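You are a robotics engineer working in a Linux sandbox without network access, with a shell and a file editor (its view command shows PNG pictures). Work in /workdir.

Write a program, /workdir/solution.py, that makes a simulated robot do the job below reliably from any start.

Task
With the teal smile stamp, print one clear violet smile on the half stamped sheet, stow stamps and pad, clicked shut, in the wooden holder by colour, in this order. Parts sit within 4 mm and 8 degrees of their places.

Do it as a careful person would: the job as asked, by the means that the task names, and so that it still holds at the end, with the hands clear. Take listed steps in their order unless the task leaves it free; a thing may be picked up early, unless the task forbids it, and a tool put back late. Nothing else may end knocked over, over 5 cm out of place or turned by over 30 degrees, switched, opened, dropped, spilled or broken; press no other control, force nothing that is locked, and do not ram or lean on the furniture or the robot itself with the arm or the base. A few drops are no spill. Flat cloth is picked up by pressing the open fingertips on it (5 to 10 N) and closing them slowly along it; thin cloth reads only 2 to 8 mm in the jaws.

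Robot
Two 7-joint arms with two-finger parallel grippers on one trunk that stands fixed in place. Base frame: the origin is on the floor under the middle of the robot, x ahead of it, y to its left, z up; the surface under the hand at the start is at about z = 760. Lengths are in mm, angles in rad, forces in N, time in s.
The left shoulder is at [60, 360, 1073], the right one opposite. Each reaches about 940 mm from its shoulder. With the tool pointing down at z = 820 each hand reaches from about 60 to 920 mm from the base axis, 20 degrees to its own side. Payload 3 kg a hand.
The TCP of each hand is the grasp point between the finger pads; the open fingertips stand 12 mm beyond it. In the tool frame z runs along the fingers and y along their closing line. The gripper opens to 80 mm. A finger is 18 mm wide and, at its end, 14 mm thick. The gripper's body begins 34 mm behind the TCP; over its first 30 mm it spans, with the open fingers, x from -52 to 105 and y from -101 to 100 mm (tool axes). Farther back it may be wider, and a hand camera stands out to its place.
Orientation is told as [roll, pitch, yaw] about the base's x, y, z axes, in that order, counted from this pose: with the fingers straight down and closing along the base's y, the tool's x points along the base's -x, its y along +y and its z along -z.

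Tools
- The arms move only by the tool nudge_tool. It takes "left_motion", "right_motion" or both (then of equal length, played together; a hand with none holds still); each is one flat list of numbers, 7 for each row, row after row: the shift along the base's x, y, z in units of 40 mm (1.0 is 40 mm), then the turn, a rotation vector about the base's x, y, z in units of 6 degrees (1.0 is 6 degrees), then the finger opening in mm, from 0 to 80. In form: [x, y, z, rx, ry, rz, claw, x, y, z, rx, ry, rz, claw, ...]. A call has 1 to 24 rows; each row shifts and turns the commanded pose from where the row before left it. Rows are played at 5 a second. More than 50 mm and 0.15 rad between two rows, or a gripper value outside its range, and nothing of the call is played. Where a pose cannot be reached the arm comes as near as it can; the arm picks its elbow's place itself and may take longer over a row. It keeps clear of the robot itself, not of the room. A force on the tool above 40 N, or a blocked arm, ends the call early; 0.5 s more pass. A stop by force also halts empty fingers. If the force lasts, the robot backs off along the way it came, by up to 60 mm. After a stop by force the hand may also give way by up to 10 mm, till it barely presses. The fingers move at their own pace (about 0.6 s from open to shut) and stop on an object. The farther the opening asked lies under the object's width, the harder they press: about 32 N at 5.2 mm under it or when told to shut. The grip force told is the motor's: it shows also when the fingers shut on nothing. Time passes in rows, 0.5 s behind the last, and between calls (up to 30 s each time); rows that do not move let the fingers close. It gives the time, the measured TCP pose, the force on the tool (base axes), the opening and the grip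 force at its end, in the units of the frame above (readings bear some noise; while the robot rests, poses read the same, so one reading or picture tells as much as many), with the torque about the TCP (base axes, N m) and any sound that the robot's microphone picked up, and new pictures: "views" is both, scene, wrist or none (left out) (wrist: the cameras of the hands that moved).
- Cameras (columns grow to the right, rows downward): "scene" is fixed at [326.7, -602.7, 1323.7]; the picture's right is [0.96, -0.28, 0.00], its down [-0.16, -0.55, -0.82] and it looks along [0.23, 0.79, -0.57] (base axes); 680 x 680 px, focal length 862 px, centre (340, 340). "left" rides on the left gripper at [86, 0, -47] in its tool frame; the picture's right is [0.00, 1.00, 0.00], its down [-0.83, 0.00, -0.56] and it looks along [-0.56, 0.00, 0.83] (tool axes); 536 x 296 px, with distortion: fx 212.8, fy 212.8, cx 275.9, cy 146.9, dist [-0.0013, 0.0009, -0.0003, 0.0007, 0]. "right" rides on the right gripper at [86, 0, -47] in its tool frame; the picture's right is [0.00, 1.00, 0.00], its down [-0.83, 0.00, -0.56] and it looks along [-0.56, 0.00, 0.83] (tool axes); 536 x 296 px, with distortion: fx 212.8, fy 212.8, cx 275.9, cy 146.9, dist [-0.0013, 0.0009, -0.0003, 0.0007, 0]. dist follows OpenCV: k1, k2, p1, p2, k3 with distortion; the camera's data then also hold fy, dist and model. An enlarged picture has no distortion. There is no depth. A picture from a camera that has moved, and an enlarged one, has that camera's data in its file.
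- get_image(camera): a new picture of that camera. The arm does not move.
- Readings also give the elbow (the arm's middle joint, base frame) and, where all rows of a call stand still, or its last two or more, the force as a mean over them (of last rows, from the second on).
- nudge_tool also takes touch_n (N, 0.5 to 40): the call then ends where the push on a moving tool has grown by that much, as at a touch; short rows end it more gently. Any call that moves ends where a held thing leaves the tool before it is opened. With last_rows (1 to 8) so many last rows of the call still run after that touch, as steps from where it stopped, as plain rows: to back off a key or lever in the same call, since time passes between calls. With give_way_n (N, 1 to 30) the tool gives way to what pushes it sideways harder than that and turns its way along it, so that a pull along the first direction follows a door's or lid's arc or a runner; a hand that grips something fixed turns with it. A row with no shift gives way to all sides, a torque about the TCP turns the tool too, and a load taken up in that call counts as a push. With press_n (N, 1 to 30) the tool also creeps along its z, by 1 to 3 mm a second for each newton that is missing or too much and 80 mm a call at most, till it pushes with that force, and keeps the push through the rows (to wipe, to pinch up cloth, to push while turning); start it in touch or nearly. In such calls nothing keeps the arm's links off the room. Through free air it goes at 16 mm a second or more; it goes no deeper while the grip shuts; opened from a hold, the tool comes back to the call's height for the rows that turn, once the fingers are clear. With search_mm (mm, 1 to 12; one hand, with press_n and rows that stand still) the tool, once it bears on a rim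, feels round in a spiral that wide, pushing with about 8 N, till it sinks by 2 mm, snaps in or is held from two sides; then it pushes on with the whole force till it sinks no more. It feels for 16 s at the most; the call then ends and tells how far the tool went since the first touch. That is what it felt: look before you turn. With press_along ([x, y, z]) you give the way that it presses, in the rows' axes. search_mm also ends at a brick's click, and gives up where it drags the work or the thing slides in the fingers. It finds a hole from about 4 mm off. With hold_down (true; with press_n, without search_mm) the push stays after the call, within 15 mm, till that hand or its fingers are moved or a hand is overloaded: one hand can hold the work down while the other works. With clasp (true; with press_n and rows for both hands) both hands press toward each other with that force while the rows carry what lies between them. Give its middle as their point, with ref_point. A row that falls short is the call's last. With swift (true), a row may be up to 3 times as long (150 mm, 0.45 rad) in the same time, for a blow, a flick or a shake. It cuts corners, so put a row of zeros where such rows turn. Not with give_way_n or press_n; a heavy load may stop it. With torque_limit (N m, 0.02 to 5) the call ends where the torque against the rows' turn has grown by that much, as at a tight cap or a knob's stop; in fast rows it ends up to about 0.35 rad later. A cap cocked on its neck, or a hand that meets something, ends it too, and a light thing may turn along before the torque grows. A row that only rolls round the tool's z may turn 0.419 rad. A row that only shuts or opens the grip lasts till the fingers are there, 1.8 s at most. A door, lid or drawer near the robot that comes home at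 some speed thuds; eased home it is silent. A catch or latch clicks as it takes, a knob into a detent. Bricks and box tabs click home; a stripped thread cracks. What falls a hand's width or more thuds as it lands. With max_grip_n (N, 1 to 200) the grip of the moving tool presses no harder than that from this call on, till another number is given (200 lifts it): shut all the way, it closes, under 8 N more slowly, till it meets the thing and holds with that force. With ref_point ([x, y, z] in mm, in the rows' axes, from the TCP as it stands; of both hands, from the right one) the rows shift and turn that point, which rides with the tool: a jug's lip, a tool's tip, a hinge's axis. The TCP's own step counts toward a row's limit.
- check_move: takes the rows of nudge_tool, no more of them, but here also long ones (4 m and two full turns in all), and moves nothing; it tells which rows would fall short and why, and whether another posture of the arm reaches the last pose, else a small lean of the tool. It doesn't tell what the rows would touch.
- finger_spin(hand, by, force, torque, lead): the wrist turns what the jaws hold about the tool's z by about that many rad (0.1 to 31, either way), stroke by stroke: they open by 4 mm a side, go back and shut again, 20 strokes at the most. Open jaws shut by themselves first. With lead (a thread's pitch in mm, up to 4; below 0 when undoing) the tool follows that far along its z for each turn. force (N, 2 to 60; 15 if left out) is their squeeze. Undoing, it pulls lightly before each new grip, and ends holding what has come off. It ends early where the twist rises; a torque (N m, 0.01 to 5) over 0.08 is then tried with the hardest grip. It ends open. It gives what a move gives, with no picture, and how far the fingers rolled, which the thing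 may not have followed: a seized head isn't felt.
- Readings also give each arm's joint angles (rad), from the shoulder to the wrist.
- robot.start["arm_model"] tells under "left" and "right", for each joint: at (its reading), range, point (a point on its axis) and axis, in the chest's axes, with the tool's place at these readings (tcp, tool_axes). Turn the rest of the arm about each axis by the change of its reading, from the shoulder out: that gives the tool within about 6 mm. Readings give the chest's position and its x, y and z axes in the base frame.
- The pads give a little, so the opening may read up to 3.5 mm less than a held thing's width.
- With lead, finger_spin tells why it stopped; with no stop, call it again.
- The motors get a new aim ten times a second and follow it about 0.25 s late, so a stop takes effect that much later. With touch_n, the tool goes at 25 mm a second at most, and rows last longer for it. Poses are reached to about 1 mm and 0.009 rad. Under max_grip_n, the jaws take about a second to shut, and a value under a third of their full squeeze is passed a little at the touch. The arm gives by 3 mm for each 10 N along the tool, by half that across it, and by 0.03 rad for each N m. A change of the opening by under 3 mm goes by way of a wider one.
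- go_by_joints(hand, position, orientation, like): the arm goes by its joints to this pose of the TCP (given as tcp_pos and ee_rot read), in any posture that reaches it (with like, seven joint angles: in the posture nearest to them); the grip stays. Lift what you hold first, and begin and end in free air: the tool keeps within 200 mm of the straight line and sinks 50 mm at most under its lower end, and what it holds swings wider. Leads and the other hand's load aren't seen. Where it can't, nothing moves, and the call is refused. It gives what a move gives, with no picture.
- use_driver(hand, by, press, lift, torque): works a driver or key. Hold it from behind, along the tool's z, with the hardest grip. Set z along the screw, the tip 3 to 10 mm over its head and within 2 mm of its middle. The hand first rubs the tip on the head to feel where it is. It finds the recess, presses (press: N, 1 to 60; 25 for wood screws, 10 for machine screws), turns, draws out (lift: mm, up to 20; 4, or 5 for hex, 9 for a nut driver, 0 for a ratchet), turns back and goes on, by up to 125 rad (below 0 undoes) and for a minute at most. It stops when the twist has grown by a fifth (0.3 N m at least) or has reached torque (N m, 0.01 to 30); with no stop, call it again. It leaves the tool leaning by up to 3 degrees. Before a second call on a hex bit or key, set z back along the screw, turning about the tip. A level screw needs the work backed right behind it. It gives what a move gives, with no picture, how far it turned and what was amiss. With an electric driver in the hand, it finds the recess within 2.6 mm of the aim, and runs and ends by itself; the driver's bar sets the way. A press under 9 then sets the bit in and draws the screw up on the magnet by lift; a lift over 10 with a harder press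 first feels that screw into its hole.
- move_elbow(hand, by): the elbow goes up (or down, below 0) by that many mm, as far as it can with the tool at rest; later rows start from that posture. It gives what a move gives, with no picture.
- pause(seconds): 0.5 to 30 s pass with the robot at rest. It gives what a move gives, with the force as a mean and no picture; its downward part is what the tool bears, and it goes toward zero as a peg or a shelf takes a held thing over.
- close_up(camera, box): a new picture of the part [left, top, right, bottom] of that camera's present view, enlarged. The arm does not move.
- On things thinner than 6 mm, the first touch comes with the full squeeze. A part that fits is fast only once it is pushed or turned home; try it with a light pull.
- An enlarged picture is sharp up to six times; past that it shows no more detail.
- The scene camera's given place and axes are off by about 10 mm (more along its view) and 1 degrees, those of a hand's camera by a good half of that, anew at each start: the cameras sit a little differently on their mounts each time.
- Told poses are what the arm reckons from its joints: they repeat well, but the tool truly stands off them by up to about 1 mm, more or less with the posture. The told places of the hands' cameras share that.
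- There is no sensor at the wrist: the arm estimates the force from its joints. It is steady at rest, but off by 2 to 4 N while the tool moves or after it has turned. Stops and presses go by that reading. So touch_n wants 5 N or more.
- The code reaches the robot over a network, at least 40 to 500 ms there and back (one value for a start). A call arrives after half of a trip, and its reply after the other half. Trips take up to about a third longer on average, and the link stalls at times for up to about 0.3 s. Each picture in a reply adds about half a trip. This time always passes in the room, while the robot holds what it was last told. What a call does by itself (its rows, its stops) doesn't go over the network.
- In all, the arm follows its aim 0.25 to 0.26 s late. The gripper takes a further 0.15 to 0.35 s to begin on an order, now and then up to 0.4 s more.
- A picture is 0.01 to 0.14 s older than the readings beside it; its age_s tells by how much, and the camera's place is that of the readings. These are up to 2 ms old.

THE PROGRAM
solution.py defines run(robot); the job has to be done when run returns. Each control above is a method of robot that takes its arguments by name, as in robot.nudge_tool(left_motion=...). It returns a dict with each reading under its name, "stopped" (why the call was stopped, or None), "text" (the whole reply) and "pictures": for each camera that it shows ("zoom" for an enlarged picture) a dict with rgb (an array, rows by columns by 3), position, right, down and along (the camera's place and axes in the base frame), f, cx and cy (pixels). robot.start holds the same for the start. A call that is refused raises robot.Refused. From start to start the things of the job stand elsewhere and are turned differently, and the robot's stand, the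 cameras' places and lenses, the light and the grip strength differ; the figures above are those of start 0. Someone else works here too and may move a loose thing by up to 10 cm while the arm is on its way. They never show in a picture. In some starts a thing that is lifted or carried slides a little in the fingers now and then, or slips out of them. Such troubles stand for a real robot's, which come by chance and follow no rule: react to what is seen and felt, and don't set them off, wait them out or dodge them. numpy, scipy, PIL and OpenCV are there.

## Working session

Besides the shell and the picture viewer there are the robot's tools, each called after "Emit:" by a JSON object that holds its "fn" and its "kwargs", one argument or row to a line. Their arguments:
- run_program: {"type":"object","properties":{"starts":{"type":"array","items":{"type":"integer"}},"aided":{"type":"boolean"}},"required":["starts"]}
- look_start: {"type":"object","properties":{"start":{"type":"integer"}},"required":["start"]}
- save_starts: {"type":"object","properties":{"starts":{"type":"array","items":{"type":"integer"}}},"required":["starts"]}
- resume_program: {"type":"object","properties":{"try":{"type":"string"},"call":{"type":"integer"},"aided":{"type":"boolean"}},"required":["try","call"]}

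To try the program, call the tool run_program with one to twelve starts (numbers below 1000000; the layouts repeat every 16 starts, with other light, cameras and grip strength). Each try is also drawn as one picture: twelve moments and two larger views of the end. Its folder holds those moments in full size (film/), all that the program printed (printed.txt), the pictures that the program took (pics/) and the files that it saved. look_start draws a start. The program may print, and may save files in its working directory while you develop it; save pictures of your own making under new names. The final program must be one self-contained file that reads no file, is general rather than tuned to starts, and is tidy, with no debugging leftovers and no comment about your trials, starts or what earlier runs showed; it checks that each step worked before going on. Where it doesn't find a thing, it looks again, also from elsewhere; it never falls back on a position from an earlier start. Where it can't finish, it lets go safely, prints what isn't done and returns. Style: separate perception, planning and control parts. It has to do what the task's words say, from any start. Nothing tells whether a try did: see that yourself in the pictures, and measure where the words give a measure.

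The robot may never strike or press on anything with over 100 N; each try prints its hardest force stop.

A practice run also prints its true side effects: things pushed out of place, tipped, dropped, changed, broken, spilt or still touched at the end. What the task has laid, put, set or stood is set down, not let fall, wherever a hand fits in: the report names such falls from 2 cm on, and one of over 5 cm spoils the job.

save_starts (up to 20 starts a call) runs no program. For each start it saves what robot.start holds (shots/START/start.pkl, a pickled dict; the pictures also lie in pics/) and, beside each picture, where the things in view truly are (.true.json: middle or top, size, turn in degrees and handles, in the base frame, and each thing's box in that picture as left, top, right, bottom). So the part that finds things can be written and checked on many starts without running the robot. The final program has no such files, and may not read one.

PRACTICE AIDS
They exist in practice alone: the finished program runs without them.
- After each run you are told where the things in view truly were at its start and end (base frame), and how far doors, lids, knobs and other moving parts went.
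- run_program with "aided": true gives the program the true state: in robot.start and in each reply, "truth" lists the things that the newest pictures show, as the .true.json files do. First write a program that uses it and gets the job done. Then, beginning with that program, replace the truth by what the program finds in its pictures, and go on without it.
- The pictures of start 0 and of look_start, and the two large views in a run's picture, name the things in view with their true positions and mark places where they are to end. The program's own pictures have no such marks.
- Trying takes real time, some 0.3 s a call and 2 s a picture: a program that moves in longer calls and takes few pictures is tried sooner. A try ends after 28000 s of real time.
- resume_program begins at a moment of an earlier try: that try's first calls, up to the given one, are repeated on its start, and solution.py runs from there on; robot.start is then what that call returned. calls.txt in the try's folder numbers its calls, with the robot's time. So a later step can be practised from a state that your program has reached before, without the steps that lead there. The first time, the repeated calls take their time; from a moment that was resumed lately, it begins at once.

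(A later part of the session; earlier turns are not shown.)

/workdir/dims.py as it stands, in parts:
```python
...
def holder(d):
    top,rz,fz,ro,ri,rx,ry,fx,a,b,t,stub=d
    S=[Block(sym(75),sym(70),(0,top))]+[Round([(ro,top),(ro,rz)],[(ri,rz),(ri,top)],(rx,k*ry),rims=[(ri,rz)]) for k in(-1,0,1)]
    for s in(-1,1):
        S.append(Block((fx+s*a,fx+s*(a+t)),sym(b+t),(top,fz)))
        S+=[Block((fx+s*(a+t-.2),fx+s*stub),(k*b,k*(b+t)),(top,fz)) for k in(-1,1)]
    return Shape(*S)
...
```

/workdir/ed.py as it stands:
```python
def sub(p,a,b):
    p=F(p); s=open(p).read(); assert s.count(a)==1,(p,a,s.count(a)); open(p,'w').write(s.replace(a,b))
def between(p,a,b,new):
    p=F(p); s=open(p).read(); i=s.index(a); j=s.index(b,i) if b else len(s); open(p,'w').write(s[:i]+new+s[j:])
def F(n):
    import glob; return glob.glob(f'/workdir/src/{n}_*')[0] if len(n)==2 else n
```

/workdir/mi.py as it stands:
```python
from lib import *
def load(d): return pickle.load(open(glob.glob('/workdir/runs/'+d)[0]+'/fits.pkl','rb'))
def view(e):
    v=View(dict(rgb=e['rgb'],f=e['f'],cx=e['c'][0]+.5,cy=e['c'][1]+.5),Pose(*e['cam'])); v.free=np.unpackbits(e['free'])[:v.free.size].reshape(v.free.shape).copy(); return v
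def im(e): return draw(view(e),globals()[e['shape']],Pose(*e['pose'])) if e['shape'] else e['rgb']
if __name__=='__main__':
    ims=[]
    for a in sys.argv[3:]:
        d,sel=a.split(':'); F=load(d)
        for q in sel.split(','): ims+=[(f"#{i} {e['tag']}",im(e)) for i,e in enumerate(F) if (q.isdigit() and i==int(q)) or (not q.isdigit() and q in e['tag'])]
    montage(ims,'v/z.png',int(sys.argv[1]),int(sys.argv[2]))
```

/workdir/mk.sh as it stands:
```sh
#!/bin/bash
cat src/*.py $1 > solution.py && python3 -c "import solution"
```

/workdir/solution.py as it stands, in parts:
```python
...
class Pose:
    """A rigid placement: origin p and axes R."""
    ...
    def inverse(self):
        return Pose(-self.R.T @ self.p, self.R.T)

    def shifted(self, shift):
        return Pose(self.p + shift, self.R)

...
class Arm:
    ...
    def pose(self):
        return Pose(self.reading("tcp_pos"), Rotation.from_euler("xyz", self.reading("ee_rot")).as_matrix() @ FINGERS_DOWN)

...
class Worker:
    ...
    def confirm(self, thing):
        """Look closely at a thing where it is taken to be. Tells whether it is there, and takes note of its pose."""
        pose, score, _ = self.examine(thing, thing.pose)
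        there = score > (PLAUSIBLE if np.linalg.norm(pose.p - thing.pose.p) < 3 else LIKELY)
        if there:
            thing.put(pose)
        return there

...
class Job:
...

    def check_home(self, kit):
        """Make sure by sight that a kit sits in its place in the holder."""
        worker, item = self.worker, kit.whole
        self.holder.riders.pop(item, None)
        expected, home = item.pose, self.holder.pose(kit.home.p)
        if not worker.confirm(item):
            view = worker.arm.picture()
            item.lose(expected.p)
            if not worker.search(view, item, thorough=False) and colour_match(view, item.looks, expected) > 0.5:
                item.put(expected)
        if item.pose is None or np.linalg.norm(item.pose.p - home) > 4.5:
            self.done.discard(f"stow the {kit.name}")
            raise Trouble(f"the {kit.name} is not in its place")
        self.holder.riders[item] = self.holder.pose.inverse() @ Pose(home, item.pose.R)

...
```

```bash
cd /workdir; cat > /tmp/e4.py <<'E'
from ed import *
sub('60','''    def check_home(self, kit):
        """Make sure by sight that a kit sits in its place in the holder."""''','''    def is_home(self, kit):
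        return kit.whole.pose is not None and np.linalg.norm(kit.whole.pose.p - self.holder.pose(kit.home.p)) < 4.5

    def check_home(self, kit):
        """Make sure by sight that a kit sits in its place in the holder, which may itself have shifted."""''')
sub('60','''        expected, home = item.pose, self.holder.pose(kit.home.p)
''','''        expected = item.pose
''')
sub('60','''        if item.pose is None or np.linalg.norm(item.pose.p - home) > 4.5:
''','''        if not self.is_home(kit):
            worker.confirm(self.holder)
        if not self.is_home(kit):
''')
sub('60','''self.holder.pose.inverse() @ Pose(home, item.pose.R)''','''Pose(kit.home.p, self.holder.pose.R.T @ item.pose.R)''')
E
PYTHONPATH=. python3 /tmp/e4.py; ./mk.sh; sed -n '/def is_home/,/# ---- the whole/p' solution.py; rm -rf /tmp/src_g; cp -r src /tmp/src_g; md5sum solution.py
```

```text
    def is_home(self, kit):
        return kit.whole.pose is not None and np.linalg.norm(kit.whole.pose.p - self.holder.pose(kit.home.p)) < 4.5

    def check_home(self, kit):
        """Make sure by sight that a kit sits in its place in the holder, which may itself have shifted."""
        worker, item = self.worker, kit.whole
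        self.holder.riders.pop(item, None)
        expected = item.pose
        if not worker.confirm(item):
            view = worker.arm.picture()
            item.lose(expected.p)
            if not worker.search(view, item, thorough=False) and colour_match(view, item.looks, expected) > 0.5:
                item.put(expected)
        if not self.is_home(kit):
            worker.confirm(self.holder)
        if not self.is_home(kit):
            self.done.discard(f"stow the {kit.name}")
            raise Trouble(f"the {kit.name} is not in its place")
        self.holder.riders[item] = Pose(kit.home.p, self.holder.pose.R.T @ item.pose.R)

    def check_holder(self):
        self.worker.view_from_above(self.holder.pose.p, 250, self.worker.arm.aim.yaw + np.pi)
        self.worker.confirm(self.holder)
        for kit in self.kits:
            self.check_home(kit)

    # ---- the whole
db6f5092f283a35f71f2e66e498d1e40  solution.py
```

Emit:
{"fn": "run_program", "kwargs": {
  "starts": [258,259,260,261,262,263,264,265,266,267,268,269]
}}

```text
start 258: the program ran to its end; ended at 408 s after 344 calls; force stops 0; side effects: none; picture: runs/070_start258/film.png
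truly, at the start (base frame, mm): teal smile stamp middle [741.0, 19.0, 780.0], turned -98.0 degrees; half stamped sheet middle [673.0, -241.0, 760.0], its own corners [[513.0, -155.0, 760.0], [539.0, -364.0, 760.0], [834.0, -327.0, 760.0], [808.0, -119.0, 761.0]], 100% lying open; wooden stamp holder middle [685.0, 187.0, 774.0], turned -92.0 degrees; violet ink pad middle [645.0, -65.0, 766.0], turned -15.0 degrees; cover of the teal stamp middle [623.0, 36.0, 763.0], turned 74.0 degrees; cover of the pink stamp middle [572.0, 256.0, 763.0], turned 98.0 degrees; cover of the cream stamp middle [558.0, 96.0, 763.0], turned -116.0 degrees; lid of the violet ink pad middle [798.0, -73.0, 766.0], turned -83.0 degrees; pink wink stamp middle [685.0, 38.0, 780.0], turned 44.0 degrees; cream heart stamp middle [874.0, 192.0, 780.0], turned 7.0 degrees
truly, at the end (base frame, mm): teal smile stamp middle [638.0, 143.0, 802.0], turned -165.0 degrees; half stamped sheet middle [673.0, -241.0, 760.0], its own corners [[513.0, -155.0, 760.0], [539.0, -364.0, 760.0], [834.0, -327.0, 760.0], [808.0, -119.0, 761.0]], 100% lying open; wooden stamp holder middle [685.0, 187.0, 774.0], turned -92.0 degrees; violet ink pad middle [687.0, 221.0, 786.0], turned -92.0 degrees; cover of the teal stamp middle [638.0, 143.0, 783.0], turned 5.0 degrees; cover of the pink stamp middle [684.0, 141.0, 783.0], turned 51.0 degrees; cover of the cream stamp middle [730.0, 139.0, 783.0], turned -50.0 degrees; lid of the violet ink pad middle [687.0, 219.0, 790.0], turned -92.0 degrees; pink wink stamp middle [684.0, 141.0, 802.0], turned 19.0 degrees; cream heart stamp middle [730.0, 139.0, 802.0], turned 28.0 degrees
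done: find a blank place
done: ink the teal stamp
done: print the smile
done: check the print
done: shut the teal stamp
done: stow the teal stamp
done: shut the pink stamp
done: stow the pink stamp
done: shut the cream stamp
done: stow the cream stamp
done: shut the pad
done: stow the pad
done: check the holder

start 259: the program ran to its end; ended at 481 s after 360 calls; force stops 0; side effects: none; picture: runs/070_start259/film.png
truly, at the start (base frame, mm): teal smile stamp middle [805.0, -163.0, 780.0], turned -71.0 degrees; half stamped sheet middle [673.0, -441.0, 760.0], its own corners [[513.0, -355.0, 760.0], [539.0, -564.0, 760.0], [834.0, -527.0, 760.0], [808.0, -319.0, 761.0]], 100% lying open; wooden stamp holder middle [736.0, 10.0, 774.0], turned -144.0 degrees; violet ink pad middle [636.0, -260.0, 766.0], turned -93.0 degrees; cover of the teal stamp middle [576.0, -155.0, 763.0], turned -36.0 degrees; cover of the pink stamp middle [553.0, 55.0, 763.0], turned -162.0 degrees; cover of the cream stamp middle [597.0, -83.0, 763.0], turned -71.0 degrees; lid of the violet ink pad middle [809.0, -253.0, 766.0], turned -95.0 degrees; pink wink stamp middle [647.0, -172.0, 780.0], turned 13.0 degrees; cream heart stamp middle [893.0, -95.0, 780.0], turned 53.0 degrees
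truly, at the end (base frame, mm): teal smile stamp middle [672.0, 20.0, 802.0], turned 72.0 degrees; half stamped sheet middle [673.0, -441.0, 760.0], its own corners [[513.0, -355.0, 760.0], [539.0, -564.0, 760.0], [834.0, -527.0, 760.0], [808.0, -319.0, 761.0]], 100% lying open; wooden stamp holder middle [736.0, 10.0, 774.0], turned -144.0 degrees; violet ink pad middle [764.0, 30.0, 786.0], turned -143.0 degrees; cover of the teal stamp middle [672.0, 20.0, 783.0], turned 90.0 degrees; cover of the pink stamp middle [699.0, -18.0, 783.0], turned 54.0 degrees; cover of the cream stamp middle [726.0, -55.0, 783.0], turned -80.0 degrees; lid of the violet ink pad middle [762.0, 28.0, 790.0], turned -143.0 degrees; pink wink stamp middle [699.0, -18.0, 802.0], turned 15.0 degrees; cream heart stamp middle [726.0, -55.0, 802.0], turned 157.0 degrees
done: find a blank place
ink the teal stamp: the teal stamp slipped out of the fingers
done: ink the teal stamp
print the smile: the teal stamp slipped out of the fingers
done: print the smile
done: check the print
done: shut the teal stamp
done: stow the teal stamp
done: shut the pink stamp
done: stow the pink stamp
done: shut the cream stamp
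done: stow the cream stamp
done: shut the pad
done: stow the pad
done: check the holder

start 260: the program ran to its end; ended at 502 s after 425 calls; force stops 0; side effects: none; picture: runs/070_start260/film.png
truly, at the start (base frame, mm): teal smile stamp middle [748.0, -117.0, 780.0], turned -100.0 degrees; half stamped sheet middle [673.0, -441.0, 760.0], its own corners [[513.0, -355.0, 760.0], [539.0, -564.0, 760.0], [834.0, -527.0, 760.0], [808.0, -319.0, 761.0]], 100% lying open; wooden stamp holder middle [738.0, 39.0, 774.0], turned 142.0 degrees; violet ink pad middle [608.0, -252.0, 766.0], turned -59.0 degrees; cover of the teal stamp middle [597.0, -132.0, 763.0], turned -65.0 degrees; cover of the pink stamp middle [586.0, 11.0, 763.0], turned 53.0 degrees; cover of the cream stamp middle [660.0, -160.0, 763.0], turned -167.0 degrees; lid of the violet ink pad middle [820.0, -262.0, 766.0], turned -81.0 degrees; pink wink stamp middle [690.0, -96.0, 780.0], turned -25.0 degrees; cream heart stamp middle [795.0, -138.0, 780.0], turned -118.0 degrees
truly, at the end (base frame, mm): teal smile stamp middle [730.0, 103.0, 802.0], turned -27.0 degrees; half stamped sheet middle [673.0, -441.0, 760.0], its own corners [[513.0, -355.0, 760.0], [539.0, -564.0, 760.0], [834.0, -527.0, 760.0], [808.0, -319.0, 761.0]], 100% lying open; wooden stamp holder middle [738.0, 39.0, 774.0], turned 142.0 degrees; violet ink pad middle [764.0, 18.0, 786.0], turned 142.0 degrees; cover of the teal stamp middle [730.0, 103.0, 783.0], turned -3.0 degrees; cover of the pink stamp middle [702.0, 67.0, 783.0], turned 95.0 degrees; cover of the cream stamp middle [674.0, 31.0, 783.0], turned -35.0 degrees; lid of the violet ink pad middle [762.0, 19.0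, 790.0], turned 141.0 degrees; pink wink stamp middle [702.0, 67.0, 802.0], turned 27.0 degrees; cream heart stamp middle [674.0, 31.0, 802.0], turned 51.0 degrees
done: find a blank place
done: ink the teal stamp
done: print the smile
done: check the print
done: shut the teal stamp
done: stow the teal stamp
done: shut the pink stamp
done: stow the pink stamp
shut the cream stamp: the cream stamp slipped out of the fingers
done: shut the cream stamp
done: stow the cream stamp
done: shut the pad
done: stow the pad
done: check the holder

start 261: the program ran to its end; ended at 419 s after 363 calls; force stops 0; side effects: none; picture: runs/070_start261/film.png
truly, at the start (base frame, mm): teal smile stamp middle [774.0, 39.0, 780.0], turned -96.0 degrees; half stamped sheet middle [673.0, -241.0, 760.0], its own corners [[513.0, -155.0, 760.0], [539.0, -364.0, 760.0], [834.0, -327.0, 760.0], [808.0, -119.0, 761.0]], 100% lying open; wooden stamp holder middle [726.0, 191.0, 774.0], turned -103.0 degrees; violet ink pad middle [614.0, -74.0, 766.0], turned -123.0 degrees; cover of the teal stamp middle [563.0, 37.0, 763.0], turned -91.0 degrees; cover of the pink stamp middle [571.0, 243.0, 763.0], turned -42.0 degrees; cover of the cream stamp middle [575.0, 113.0, 763.0], turned -94.0 degrees; lid of the violet ink pad middle [762.0, -59.0, 766.0], turned -76.0 degrees; pink wink stamp middle [616.0, 32.0, 780.0], turned -85.0 degrees; cream heart stamp middle [838.0, 41.0, 780.0], turned 149.0 degrees
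truly, at the end (base frame, mm): teal smile stamp middle [671.0, 157.0, 802.0], turned -135.0 degrees; half stamped sheet middle [673.0, -241.0, 760.0], its own corners [[513.0, -155.0, 760.0], [539.0, -364.0, 760.0], [834.0, -327.0, 760.0], [808.0, -119.0, 761.0]], 100% lying open; wooden stamp holder middle [726.0, 191.0, 774.0], turned -103.0 degrees; violet ink pad middle [732.0, 225.0, 787.0], turned -103.0 degrees; cover of the teal stamp middle [671.0, 157.0, 783.0], turned -127.0 degrees; cover of the pink stamp middle [716.0, 146.0, 783.0], turned -133.0 degrees; lid of the violet ink pad middle [731.0, 223.0, 791.0], turned -103.0 degrees; pink wink stamp middle [716.0, 146.0, 802.0], turned -65.0 degrees; cream heart stamp middle [760.0, 135.0, 802.0], turned -167.0 degrees
done: find a blank place
done: ink the teal stamp
done: print the smile
done: check the print
done: shut the teal stamp
done: stow the teal stamp
done: shut the pink stamp
done: stow the pink stamp
done: shut the cream stamp
done: stow the cream stamp
done: shut the pad
done: stow the pad
done: check the holder

start 262: the program ran to its end; ended at 509 s after 336 calls; force stops 0; side effects: none; picture: runs/070_start262/film.png
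truly, at the start (base frame, mm): teal smile stamp middle [732.0, 11.0, 780.0], turned -91.0 degrees; half stamped sheet middle [673.0, -241.0, 760.0], its own corners [[513.0, -155.0, 760.0], [539.0, -364.0, 760.0], [834.0, -327.0, 760.0], [808.0, -119.0, 761.0]], 100% lying open; wooden stamp holder middle [763.0, 157.0, 774.0], turned -47.0 degrees; violet ink pad middle [583.0, -57.0, 766.0], turned -92.0 degrees; cover of the teal stamp middle [568.0, 40.0, 763.0], turned -104.0 degrees; cover of the pink stamp middle [586.0, 256.0, 763.0], turned 118.0 degrees; cover of the cream stamp middle [595.0, 121.0, 763.0], turned -109.0 degrees; lid of the violet ink pad middle [786.0, -68.0, 766.0], turned -105.0 degrees; pink wink stamp middle [669.0, 25.0, 780.0], turned -5.0 degrees; cream heart stamp middle [828.0, 12.0, 780.0], turned 94.0 degrees
truly, at the end (base frame, mm): teal smile stamp middle [761.0, 92.0, 802.0], turned 98.0 degrees; half stamped sheet middle [673.0, -241.0, 760.0], its own corners [[513.0, -155.0, 760.0], [539.0, -364.0, 760.0], [834.0, -327.0, 760.0], [808.0, -119.0, 761.0]], 100% lying open; wooden stamp holder middle [763.0, 157.0, 774.0], turned -47.0 degrees; violet ink pad middle [740.0, 182.0, 786.0], turned -47.0 degrees; cover of the teal stamp middle [761.0, 92.0, 783.0], turned 96.0 degrees; cover of the pink stamp middle [795.0, 124.0, 783.0], turned 72.0 degrees; cover of the cream stamp middle [828.0, 155.0, 783.0], turned 148.0 degrees; lid of the violet ink pad middle [741.0, 180.0, 790.0], turned -47.0 degrees; pink wink stamp middle [795.0, 124.0, 802.0], turned 62.0 degrees; cream heart stamp middle [828.0, 155.0, 802.0], turned 171.0 degrees
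done: find a blank place
done: ink the teal stamp
done: print the smile
done: check the print
done: shut the teal stamp
done: stow the teal stamp
done: shut the pink stamp
done: stow the pink stamp
done: shut the cream stamp
done: stow the cream stamp
shut the pad: the robot refused go_by_joints: it found no way there; nothing moved
done: shut the pad
done: stow the pad
done: check the holder

start 263: the program ran to its end; ended at 477 s after 346 calls; force stops 0; side effects: none; picture: runs/070_start263/film.png
truly, at the start (base frame, mm): teal smile stamp middle [754.0, -72.0, 780.0], turned -86.0 degrees; half stamped sheet middle [673.0, -341.0, 760.0], its own corners [[513.0, -255.0, 760.0], [539.0, -464.0, 760.0], [834.0, -427.0, 760.0], [808.0, -219.0, 761.0]], 100% lying open; wooden stamp holder middle [717.0, 141.0, 774.0], turned 128.0 degrees; violet ink pad middle [607.0, -150.0, 766.0], turned -95.0 degrees; cover of the teal stamp middle [544.0, -67.0, 763.0], turned 114.0 degrees; cover of the pink stamp middle [558.0, 126.0, 763.0], turned 139.0 degrees; cover of the cream stamp middle [545.0, 17.0, 763.0], turned -161.0 degrees; lid of the violet ink pad middle [812.0, -150.0, 766.0], turned -103.0 degrees; pink wink stamp middle [696.0, -58.0, 780.0], turned 9.0 degrees; cream heart stamp middle [848.0, -41.0, 780.0], turned -140.0 degrees
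truly, at the end (base frame, mm): teal smile stamp middle [724.0, 205.0, 802.0], turned 31.0 degrees; half stamped sheet middle [673.0, -341.0, 760.0], its own corners [[513.0, -255.0, 760.0], [539.0, -464.0, 760.0], [834.0, -427.0, 760.0], [808.0, -219.0, 761.0]], 100% lying open; wooden stamp holder middle [717.0, 141.0, 774.0], turned 128.0 degrees; violet ink pad middle [740.0, 115.0, 787.0], turned 127.0 degrees; cover of the teal stamp middle [724.0, 205.0, 783.0], turned -129.0 degrees; cover of the pink stamp middle [689.0, 178.0, 783.0], turned 165.0 degrees; cover of the cream stamp middle [652.0, 149.0, 783.0], turned 56.0 degrees; lid of the violet ink pad middle [739.0, 117.0, 791.0], turned 128.0 degrees; pink wink stamp middle [689.0, 178.0, 802.0], turned 57.0 degrees; cream heart stamp middle [652.0, 149.0, 802.0], turned -115.0 degrees
done: find a blank place
done: ink the teal stamp
done: print the smile
done: check the print
done: shut the teal stamp
done: stow the teal stamp
done: shut the pink stamp
done: stow the pink stamp
done: shut the cream stamp
done: stow the cream stamp
done: shut the pad
done: stow the pad
done: check the holder
taking the hands away: the robot refused go_by_joints: it found no way there; nothing moved

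start 264: the program ran to its end; ended at 503 s after 337 calls; force stops 0; side effects: none; picture: runs/070_start264/film.png
truly, at the start (base frame, mm): teal smile stamp middle [771.0, 66.0, 780.0], turned -151.0 degrees; half stamped sheet middle [623.0, -191.0, 760.0], its own corners [[463.0, -105.0, 760.0], [489.0, -314.0, 760.0], [784.0, -277.0, 760.0], [758.0, -69.0, 761.0]], 100% lying open; wooden stamp holder middle [677.0, 186.0, 774.0], turned -92.0 degrees; violet ink pad middle [573.0, 3.0, 766.0], turned -96.0 degrees; cover of the teal stamp middle [513.0, 88.0, 763.0], turned -110.0 degrees; cover of the pink stamp middle [490.0, 243.0, 763.0], turned -123.0 degrees; cover of the cream stamp middle [510.0, 160.0, 763.0], turned -11.0 degrees; lid of the violet ink pad middle [754.0, -6.0, 766.0], turned -81.0 degrees; pink wink stamp middle [638.0, 68.0, 780.0], turned -4.0 degrees; cream heart stamp middle [859.0, 185.0, 780.0], turned 56.0 degrees
truly, at the end (base frame, mm): teal smile stamp middle [630.0, 141.0, 802.0], turned -97.0 degrees; half stamped sheet middle [623.0, -191.0, 760.0], its own corners [[463.0, -105.0, 760.0], [489.0, -314.0, 760.0], [784.0, -277.0, 760.0], [758.0, -69.0, 761.0]], 100% lying open; wooden stamp holder middle [677.0, 186.0, 774.0], turned -92.0 degrees; violet ink pad middle [678.0, 220.0, 786.0], turned -92.0 degrees; cover of the teal stamp middle [630.0, 141.0, 783.0], turned -56.0 degrees; cover of the pink stamp middle [675.0, 140.0, 783.0], turned -113.0 degrees; cover of the cream stamp middle [722.0, 139.0, 783.0], turned 43.0 degrees; lid of the violet ink pad middle [678.0, 217.0, 790.0], turned -92.0 degrees; pink wink stamp middle [675.0, 140.0, 802.0], turned 40.0 degrees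; cream heart stamp middle [722.0, 139.0, 802.0], turned -104.0 degrees
done: find a blank place
done: ink the teal stamp
done: print the smile
done: check the print
done: shut the teal stamp
done: stow the teal stamp
done: shut the pink stamp
done: stow the pink stamp
done: shut the cream stamp
done: stow the cream stamp
done: shut the pad
done: stow the pad
done: check the holder

start 265: the program ran to its end; ended at 367 s after 326 calls; force stops 0; side effects: none; picture: runs/070_start265/film.png
truly, at the start (base frame, mm): teal smile stamp middle [749.0, -72.0, 780.0], turned -93.0 degrees; half stamped sheet middle [673.0, -341.0, 760.0], its own corners [[513.0, -255.0, 760.0], [539.0, -464.0, 760.0], [834.0, -427.0, 760.0], [808.0, -219.0, 761.0]], 100% lying open; wooden stamp holder middle [754.0, 50.0, 774.0], turned -104.0 degrees; violet ink pad middle [589.0, -144.0, 766.0], turned -93.0 degrees; cover of the teal stamp middle [605.0, -57.0, 763.0], turned -157.0 degrees; cover of the pink stamp middle [600.0, 99.0, 763.0], turned -25.0 degrees; cover of the cream stamp middle [557.0, 15.0, 763.0], turned 106.0 degrees; lid of the violet ink pad middle [735.0, -144.0, 766.0], turned -90.0 degrees; pink wink stamp middle [669.0, -74.0, 780.0], turned -53.0 degrees; cream heart stamp middle [873.0, -50.0, 780.0], turned 173.0 degrees
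truly, at the end (base frame, mm): teal smile stamp middle [698.0, 17.0, 802.0], turned -7.0 degrees; half stamped sheet middle [673.0, -341.0, 760.0], its own corners [[513.0, -255.0, 760.0], [539.0, -464.0, 760.0], [834.0, -427.0, 760.0], [808.0, -219.0, 761.0]], 100% lying open; wooden stamp holder middle [754.0, 50.0, 774.0], turned -104.0 degrees; violet ink pad middle [763.0, 82.0, 786.0], turned -104.0 degrees; cover of the teal stamp middle [698.0, 17.0, 783.0], turned -81.0 degrees; cover of the pink stamp middle [742.0, 5.0, 783.0], turned -51.0 degrees; cover of the cream stamp middle [787.0, -6.0, 783.0], turned -100.0 degrees; lid of the violet ink pad middle [762.0, 80.0, 790.0], turned -104.0 degrees; pink wink stamp middle [742.0, 5.0, 802.0], turned -79.0 degrees; cream heart stamp middle [787.0, -6.0, 802.0], turned -178.0 degrees
done: find a blank place
done: ink the teal stamp
done: print the smile
done: check the print
done: shut the teal stamp
done: stow the teal stamp
done: shut the pink stamp
done: stow the pink stamp
done: shut the cream stamp
done: stow the cream stamp
done: shut the pad
done: stow the pad
done: check the holder

start 266: the program ran to its end; ended at 444 s after 332 calls; force stops 0; side effects: none; picture: runs/070_start266/film.png
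truly, at the start (base frame, mm): teal smile stamp middle [741.0, 37.0, 780.0], turned -174.0 degrees; half stamped sheet middle [673.0, -241.0, 760.0], its own corners [[513.0, -155.0, 760.0], [539.0, -364.0, 760.0], [834.0, -327.0, 760.0], [808.0, -119.0, 761.0]], 100% lying open; wooden stamp holder middle [694.0, 162.0, 774.0], turned -95.0 degrees; violet ink pad middle [633.0, -59.0, 766.0], turned -105.0 degrees; cover of the teal stamp middle [596.0, 26.0, 763.0], turned -83.0 degrees; cover of the pink stamp middle [671.0, 281.0, 763.0], turned -6.0 degrees; cover of the cream stamp middle [541.0, 13.0, 763.0], turned 55.0 degrees; lid of the violet ink pad middle [789.0, -59.0, 766.0], turned -99.0 degrees; pink wink stamp middle [683.0, 44.0, 780.0], turned 17.0 degrees; cream heart stamp middle [813.0, 57.0, 780.0], turned 179.0 degrees
truly, at the end (base frame, mm): teal smile stamp middle [647.0, 119.0, 802.0], turned -87.0 degrees; half stamped sheet middle [673.0, -241.0, 760.0], its own corners [[513.0, -155.0, 760.0], [539.0, -364.0, 760.0], [834.0, -327.0, 760.0], [808.0, -119.0, 761.0]], 100% lying open; wooden stamp holder middle [697.0, 160.0, 774.0], turned -96.0 degrees; violet ink pad middle [700.0, 193.0, 786.0], turned -96.0 degrees; cover of the teal stamp middle [647.0, 119.0, 783.0], turned 2.0 degrees; cover of the pink stamp middle [692.0, 114.0, 783.0], turned -50.0 degrees; cover of the cream stamp middle [738.0, 109.0, 783.0], turned 117.0 degrees; lid of the violet ink pad middle [700.0, 191.0, 790.0], turned -96.0 degrees; pink wink stamp middle [692.0, 114.0, 802.0], turned -21.0 degrees; cream heart stamp middle [738.0, 109.0, 802.0], turned 51.0 degrees
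done: find a blank place
done: ink the teal stamp
done: print the smile
done: check the print
done: shut the teal stamp
done: stow the teal stamp
done: shut the pink stamp
done: stow the pink stamp
done: shut the cream stamp
done: stow the cream stamp
shut the pad: the robot refused go_by_joints: it found no way there; nothing moved
done: shut the pad
done: stow the pad
done: check the holder

start 267: the program ran to its end; ended at 428 s after 340 calls; force stops 0; side effects: none; picture: runs/070_start267/film.png
truly, at the start (base frame, mm): teal smile stamp middle [751.0, -72.0, 780.0], turned 130.0 degrees; half stamped sheet middle [673.0, -341.0, 760.0], its own corners [[513.0, -255.0, 760.0], [539.0, -464.0, 760.0], [834.0, -427.0, 760.0], [808.0, -219.0, 761.0]], 100% lying open; wooden stamp holder middle [781.0, 81.0, 774.0], turned 90.0 degrees; violet ink pad middle [571.0, -167.0, 766.0], turned -136.0 degrees; cover of the teal stamp middle [586.0, -60.0, 763.0], turned -38.0 degrees; cover of the pink stamp middle [550.0, 147.0, 763.0], turned 96.0 degrees; cover of the cream stamp middle [585.0, 19.0, 763.0], turned -99.0 degrees; lid of the violet ink pad middle [745.0, -166.0, 766.0], turned 70.0 degrees; pink wink stamp middle [665.0, -85.0, 780.0], turned 13.0 degrees; cream heart stamp middle [875.0, -75.0, 780.0], turned -78.0 degrees
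truly, at the end (base frame, mm): teal smile stamp middle [828.0, 126.0, 802.0], turned -161.0 degrees; half stamped sheet middle [673.0, -341.0, 760.0], its own corners [[513.0, -255.0, 760.0], [539.0, -464.0, 760.0], [834.0, -427.0, 760.0], [808.0, -219.0, 761.0]], 100% lying open; wooden stamp holder middle [782.0, 80.0, 774.0], turned 90.0 degrees; violet ink pad middle [783.0, 46.0, 786.0], turned 91.0 degrees; cover of the teal stamp middle [828.0, 126.0, 783.0], turned -72.0 degrees; cover of the pink stamp middle [782.0, 126.0, 783.0], turned -5.0 degrees; cover of the cream stamp middle [736.0, 126.0, 783.0], turned 114.0 degrees; lid of the violet ink pad middle [783.0, 48.0, 790.0], turned 91.0 degrees; pink wink stamp middle [782.0, 126.0, 802.0], turned -9.0 degrees; cream heart stamp middle [736.0, 126.0, 802.0], turned -67.0 degrees
done: find a blank place
done: ink the teal stamp
done: print the smile
done: check the print
done: shut the teal stamp
done: stow the teal stamp
done: shut the pink stamp
done: stow the pink stamp
done: shut the cream stamp
done: stow the cream stamp
done: shut the pad
done: stow the pad
done: check the holder

start 268: the program ran to its end; ended at 442 s after 330 calls; force stops 0; side effects: none; picture: runs/070_start268/film.png
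truly, at the start (base frame, mm): teal smile stamp middle [732.0, 208.0, 780.0], turned 91.0 degrees; half stamped sheet middle [623.0, -91.0, 760.0], its own corners [[463.0, -5.0, 760.0], [489.0, -214.0, 760.0], [784.0, -177.0, 760.0], [758.0, 31.0, 761.0]], 100% lying open; wooden stamp holder middle [710.0, 343.0, 774.0], turned -148.0 degrees; violet ink pad middle [553.0, 96.0, 766.0], turned -98.0 degrees; cover of the teal stamp middle [527.0, 169.0, 763.0], turned -170.0 degrees; cover of the pink stamp middle [497.0, 273.0, 763.0], turned -142.0 degrees; cover of the cream stamp middle [552.0, 271.0, 763.0], turned 29.0 degrees; lid of the violet ink pad middle [723.0, 112.0, 766.0], turned -89.0 degrees; pink wink stamp middle [625.0, 195.0, 780.0], turned -13.0 degrees; cream heart stamp middle [880.0, 225.0, 780.0], turned 102.0 degrees
truly, at the end (base frame, mm): teal smile stamp middle [646.0, 358.0, 802.0], turned 168.0 degrees; half stamped sheet middle [623.0, -91.0, 760.0], its own corners [[463.0, -5.0, 760.0], [489.0, -214.0, 760.0], [784.0, -177.0, 760.0], [758.0, 31.0, 761.0]], 100% lying open; wooden stamp holder middle [709.0, 343.0, 774.0], turned -148.0 degrees; violet ink pad middle [738.0, 363.0, 787.0], turned -149.0 degrees; cover of the teal stamp middle [646.0, 358.0, 783.0], turned -82.0 degrees; cover of the pink stamp middle [671.0, 319.0, 783.0], turned -177.0 degrees; cover of the cream stamp middle [694.0, 280.0, 783.0], turned 5.0 degrees; lid of the violet ink pad middle [736.0, 361.0, 791.0], turned -148.0 degrees; pink wink stamp middle [671.0, 319.0, 802.0], turned -48.0 degrees; cream heart stamp middle [694.0, 280.0, 802.0], turned 89.0 degrees
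done: find a blank place
done: ink the teal stamp
done: print the smile
done: check the print
done: shut the teal stamp
done: stow the teal stamp
done: shut the pink stamp
done: stow the pink stamp
done: shut the cream stamp
done: stow the cream stamp
done: shut the pad
done: stow the pad
done: check the holder

start 269: the program ran to its end; ended at 575 s after 386 calls; force stops 0; side effects: none; picture: runs/070_start269/film.png
truly, at the start (base frame, mm): teal smile stamp middle [738.0, -2.0, 780.0], turned -103.0 degrees; half stamped sheet middle [673.0, -291.0, 760.0], its own corners [[513.0, -205.0, 760.0], [539.0, -414.0, 760.0], [834.0, -377.0, 760.0], [808.0, -169.0, 761.0]], 100% lying open; wooden stamp holder middle [782.0, 127.0, 774.0], turned -90.0 degrees; violet ink pad middle [585.0, -112.0, 766.0], turned -76.0 degrees; cover of the teal stamp middle [574.0, 2.0, 763.0], turned -86.0 degrees; cover of the pink stamp middle [679.0, 234.0, 763.0], turned -169.0 degrees; cover of the cream stamp middle [595.0, 46.0, 763.0], turned -90.0 degrees; lid of the violet ink pad middle [744.0, -122.0, 766.0], turned -81.0 degrees; pink wink stamp middle [659.0, 10.0, 780.0], turned 40.0 degrees; cream heart stamp middle [835.0, -40.0, 780.0], turned -140.0 degrees
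truly, at the end (base frame, mm): teal smile stamp middle [736.0, 81.0, 802.0], turned -113.0 degrees; half stamped sheet middle [673.0, -291.0, 760.0], its own corners [[513.0, -205.0, 760.0], [539.0, -414.0, 760.0], [834.0, -377.0, 760.0], [808.0, -169.0, 761.0]], 100% lying open; wooden stamp holder middle [782.0, 127.0, 774.0], turned -90.0 degrees; violet ink pad middle [783.0, 161.0, 786.0], turned -90.0 degrees; cover of the teal stamp middle [736.0, 81.0, 783.0], turned -97.0 degrees; cover of the pink stamp middle [782.0, 81.0, 783.0], turned 123.0 degrees; cover of the cream stamp middle [829.0, 81.0, 783.0], turned 145.0 degrees; lid of the violet ink pad middle [783.0, 159.0, 790.0], turned -90.0 degrees; pink wink stamp middle [782.0, 81.0, 802.0], turned 85.0 degrees; cream heart stamp middle [829.0, 81.0, 802.0], turned -151.0 degrees
done: find a blank place
done: ink the teal stamp
done: print the smile
done: check the print
done: shut the teal stamp
done: stow the teal stamp
done: shut the pink stamp
done: stow the pink stamp
shut the cream stamp: the cream stamp slipped out of the fingers
done: shut the cream stamp
done: stow the cream stamp
done: shut the pad
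done: stow the pad
done: check the holder
```

```bash
cd /workdir && md5sum solution.py && python3 t55.py '070_*' 2>&1 | tail -30; ls runs | grep 070_
```

```text
db6f5092f283a35f71f2e66e498d1e40  solution.py
070_start258
070_start259
070_start260
070_start261
070_start262
070_start263
070_start264
070_start265
070_start266
070_start267
070_start268
070_start269
```

View /workdir/v/z.png

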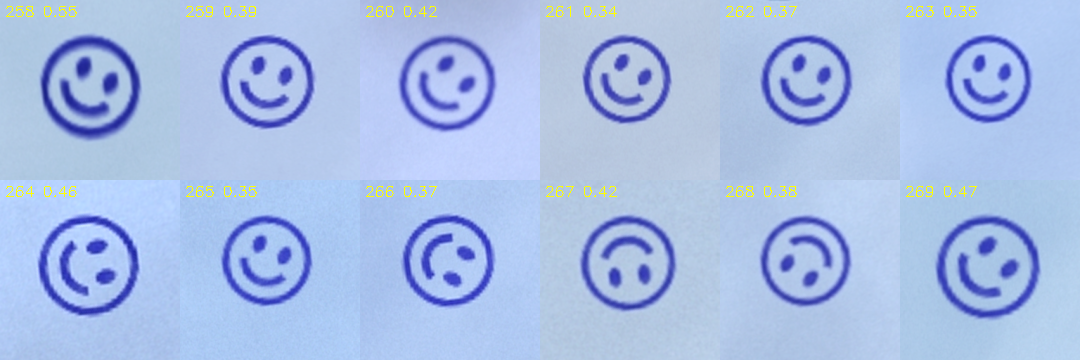

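```bash
cd /workdir && cat t55.py; ls -la v/z.png; ls runs/070_start259 runs/070_start259/film; cat runs/070_start259/printed.txt
```

```text
from mi import *
import json,os
def pic(f): d=json.load(open(f[:-4]+'.json')); d['rgb']=cv2.imread(f)[...,::-1].copy(); return d
ims=[]
for dd in sorted(glob.glob('runs/'+sys.argv[1])):
    best=None; T=truths(int(dd.split('start')[1])%16); T['sheet']['yaw']=7; SH=tpose(T,'sheet')
    for f in sorted(glob.glob(dd+'/pics/*_zoom.png'))[20:]:
        d=pic(f); v=View(d,camera_pose(d)); h,w=d['rgb'].shape[:2]
        if d['f']<330 or v.pose.p[2]>1020 or v.paint('paper').mean()<.35: continue
        r=v.pose.R@np.r_[(np.array([w/2,h/2])-v.centre)/v.f,1]; spot=v.pose.p+r*(760-v.pose.p[2])/r[2]
        loc=SH.inverse()(spot)
        if not(-150<loc[0]<0 and abs(loc[1])<105): continue
        st=np.arange(-25,25.1,.4); ink,shown=ink_map(v,Pose(spot),st,st); D=np.hypot(st[:,None],st); K=(D<11)/(D<11).sum()-((D>12)&(D<18))/((D>12)&(D<18)).sum()
        S=cv2.filter2D((ink>.1).astype(np.float32),-1,K,borderType=cv2.BORDER_CONSTANT); i,j=np.unravel_index(S.argmax(),S.shape)
        if S.max()>.2 and v.sample(v.paint('teal'),v.project(level_grid(Pose(spot),st[45:80],st[45:80]))).mean()<.1: best=(v,spot+[st[i],st[j],0],f)
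    if best is None: print(dd,'none'); continue
    v,spot,f=best; st=np.arange(-17,17,.12); im_=v.sample(v.rgb,v.project(level_grid(Pose(spot),-st,-st)),cv2.INTER_CUBIC)
    ims.append((dd.split('start')[1]+' %.2f'%(inked_share(v,spot) or 0),np.clip(im_*(200/np.median(im_)),0,255).astype(np.uint8)))
montage(ims,'v/z.png',180,6)
-rw-r--r-- 1 agent agent 488633 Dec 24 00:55 v/z.png
runs/070_start259:
calls.txt
film
film.png
pics
printed.txt
solution.py

runs/070_start259/film:
00_0s.png
01_21s.png
02_45s.png
03_77s.png
04_102s.png
05_126s.png
06_157s.png
07_195s.png
08_242s.png
09_320s.png
10_397s.png
11_481s.png
done: find a blank place
ink the teal stamp: the teal stamp slipped out of the fingers
done: ink the teal stamp
print the smile: the teal stamp slipped out of the fingers
done: print the smile
done: check the print
done: shut the teal stamp
done: stow the teal stamp
done: shut the pink stamp
done: stow the pink stamp
done: shut the cream stamp
done: stow the cream stamp
done: shut the pad
done: stow the pad
done: check the holder
```

View /workdir/runs/070_start259/film.png

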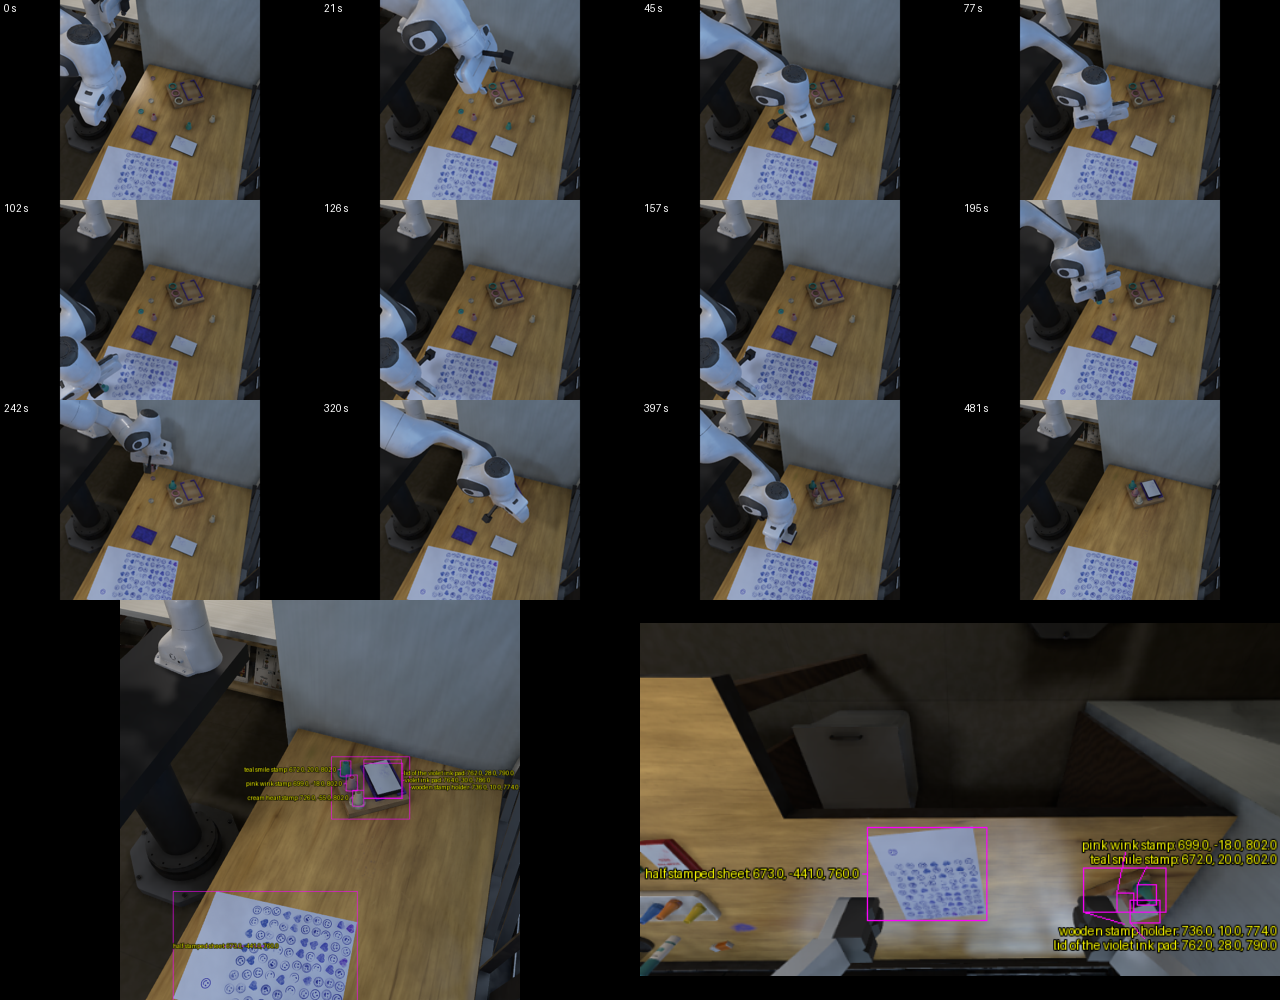

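View /workdir/runs/070_start263/film.png

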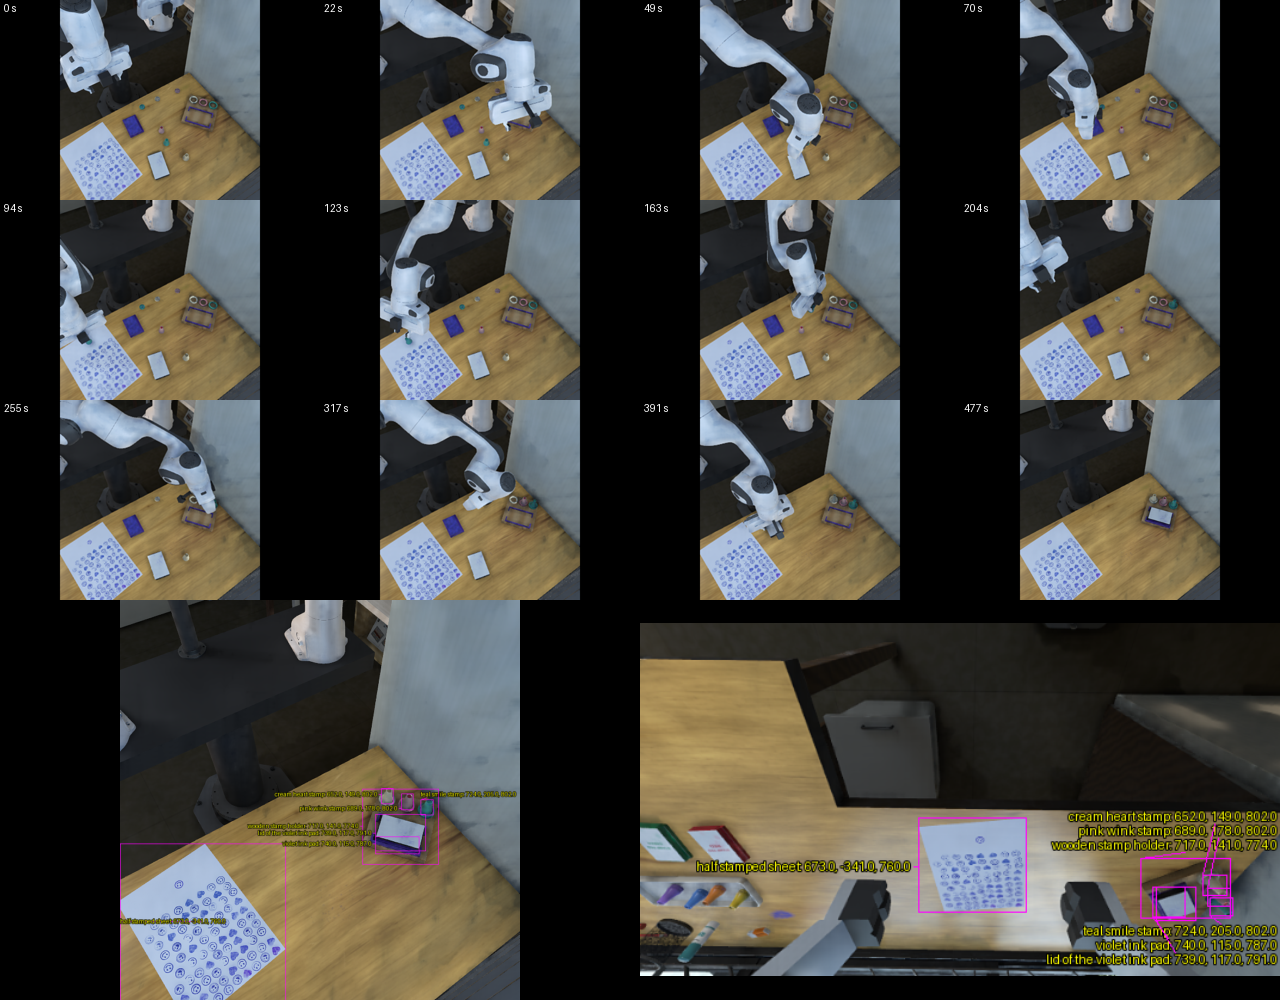

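```bash
cd /workdir && python3 - <<'E'
import cv2,glob,numpy as np
ims=[];ims2=[]
for d in sorted(glob.glob('runs/070_*')):
    f=cv2.imread(d+'/film.png'); a=f[620:980,640:1280].copy()
    a=cv2.resize(a,(533,300),interpolation=cv2.INTER_AREA)
    cv2.putText(a,d[-3:],(5,20),0,.7,(0,255,0),2); ims.append(a)
    g=cv2.imread(sorted(glob.glob(d+'/film/*.png'))[-1]); g=cv2.resize(g,(450,450),interpolation=cv2.INTER_AREA)
    cv2.putText(g,d[-3:],(5,20),0,.7,(0,255,0),2); ims2.append(g)
cv2.imwrite('v/end070_hand.png',np.vstack([np.hstack(ims[i:i+3]) for i in range(0,12,3)]))
cv2.imwrite('v/end070_scene.png',np.vstack([np.hstack(ims2[i:i+4]) for i in range(0,12,4)]))
E
for d in runs/070_*; do echo "== $d $(md5sum < $d/solution.py | cut -c1-8)"; grep -v '^done' $d/printed.txt; done; grep -n -i -E 'left the|thud|slip|lost' runs/070_start2{59,60,69}/calls.txt | cut -c1-260; head -5 runs/070_start259/calls.txt | cut -c1-200
```

```text
== runs/070_start258 db6f5092
== runs/070_start259 db6f5092
ink the teal stamp: the teal stamp slipped out of the fingers
print the smile: the teal stamp slipped out of the fingers
== runs/070_start260 db6f5092
shut the cream stamp: the cream stamp slipped out of the fingers
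== runs/070_start261 db6f5092
== runs/070_start262 db6f5092
shut the pad: the robot refused go_by_joints: it found no way there; nothing moved
== runs/070_start263 db6f5092
taking the hands away: the robot refused go_by_joints: it found no way there; nothing moved
== runs/070_start264 db6f5092
== runs/070_start265 db6f5092
== runs/070_start266 db6f5092
shut the pad: the robot refused go_by_joints: it found no way there; nothing moved
== runs/070_start267 db6f5092
== runs/070_start268 db6f5092
== runs/070_start269 db6f5092
shut the cream stamp: the cream stamp slipped out of the fingers
1 0.2 s close_up
2 0.5 s close_up
3 1.1 s close_up
4 1.5 s close_up
5 2.1 s close_up
```

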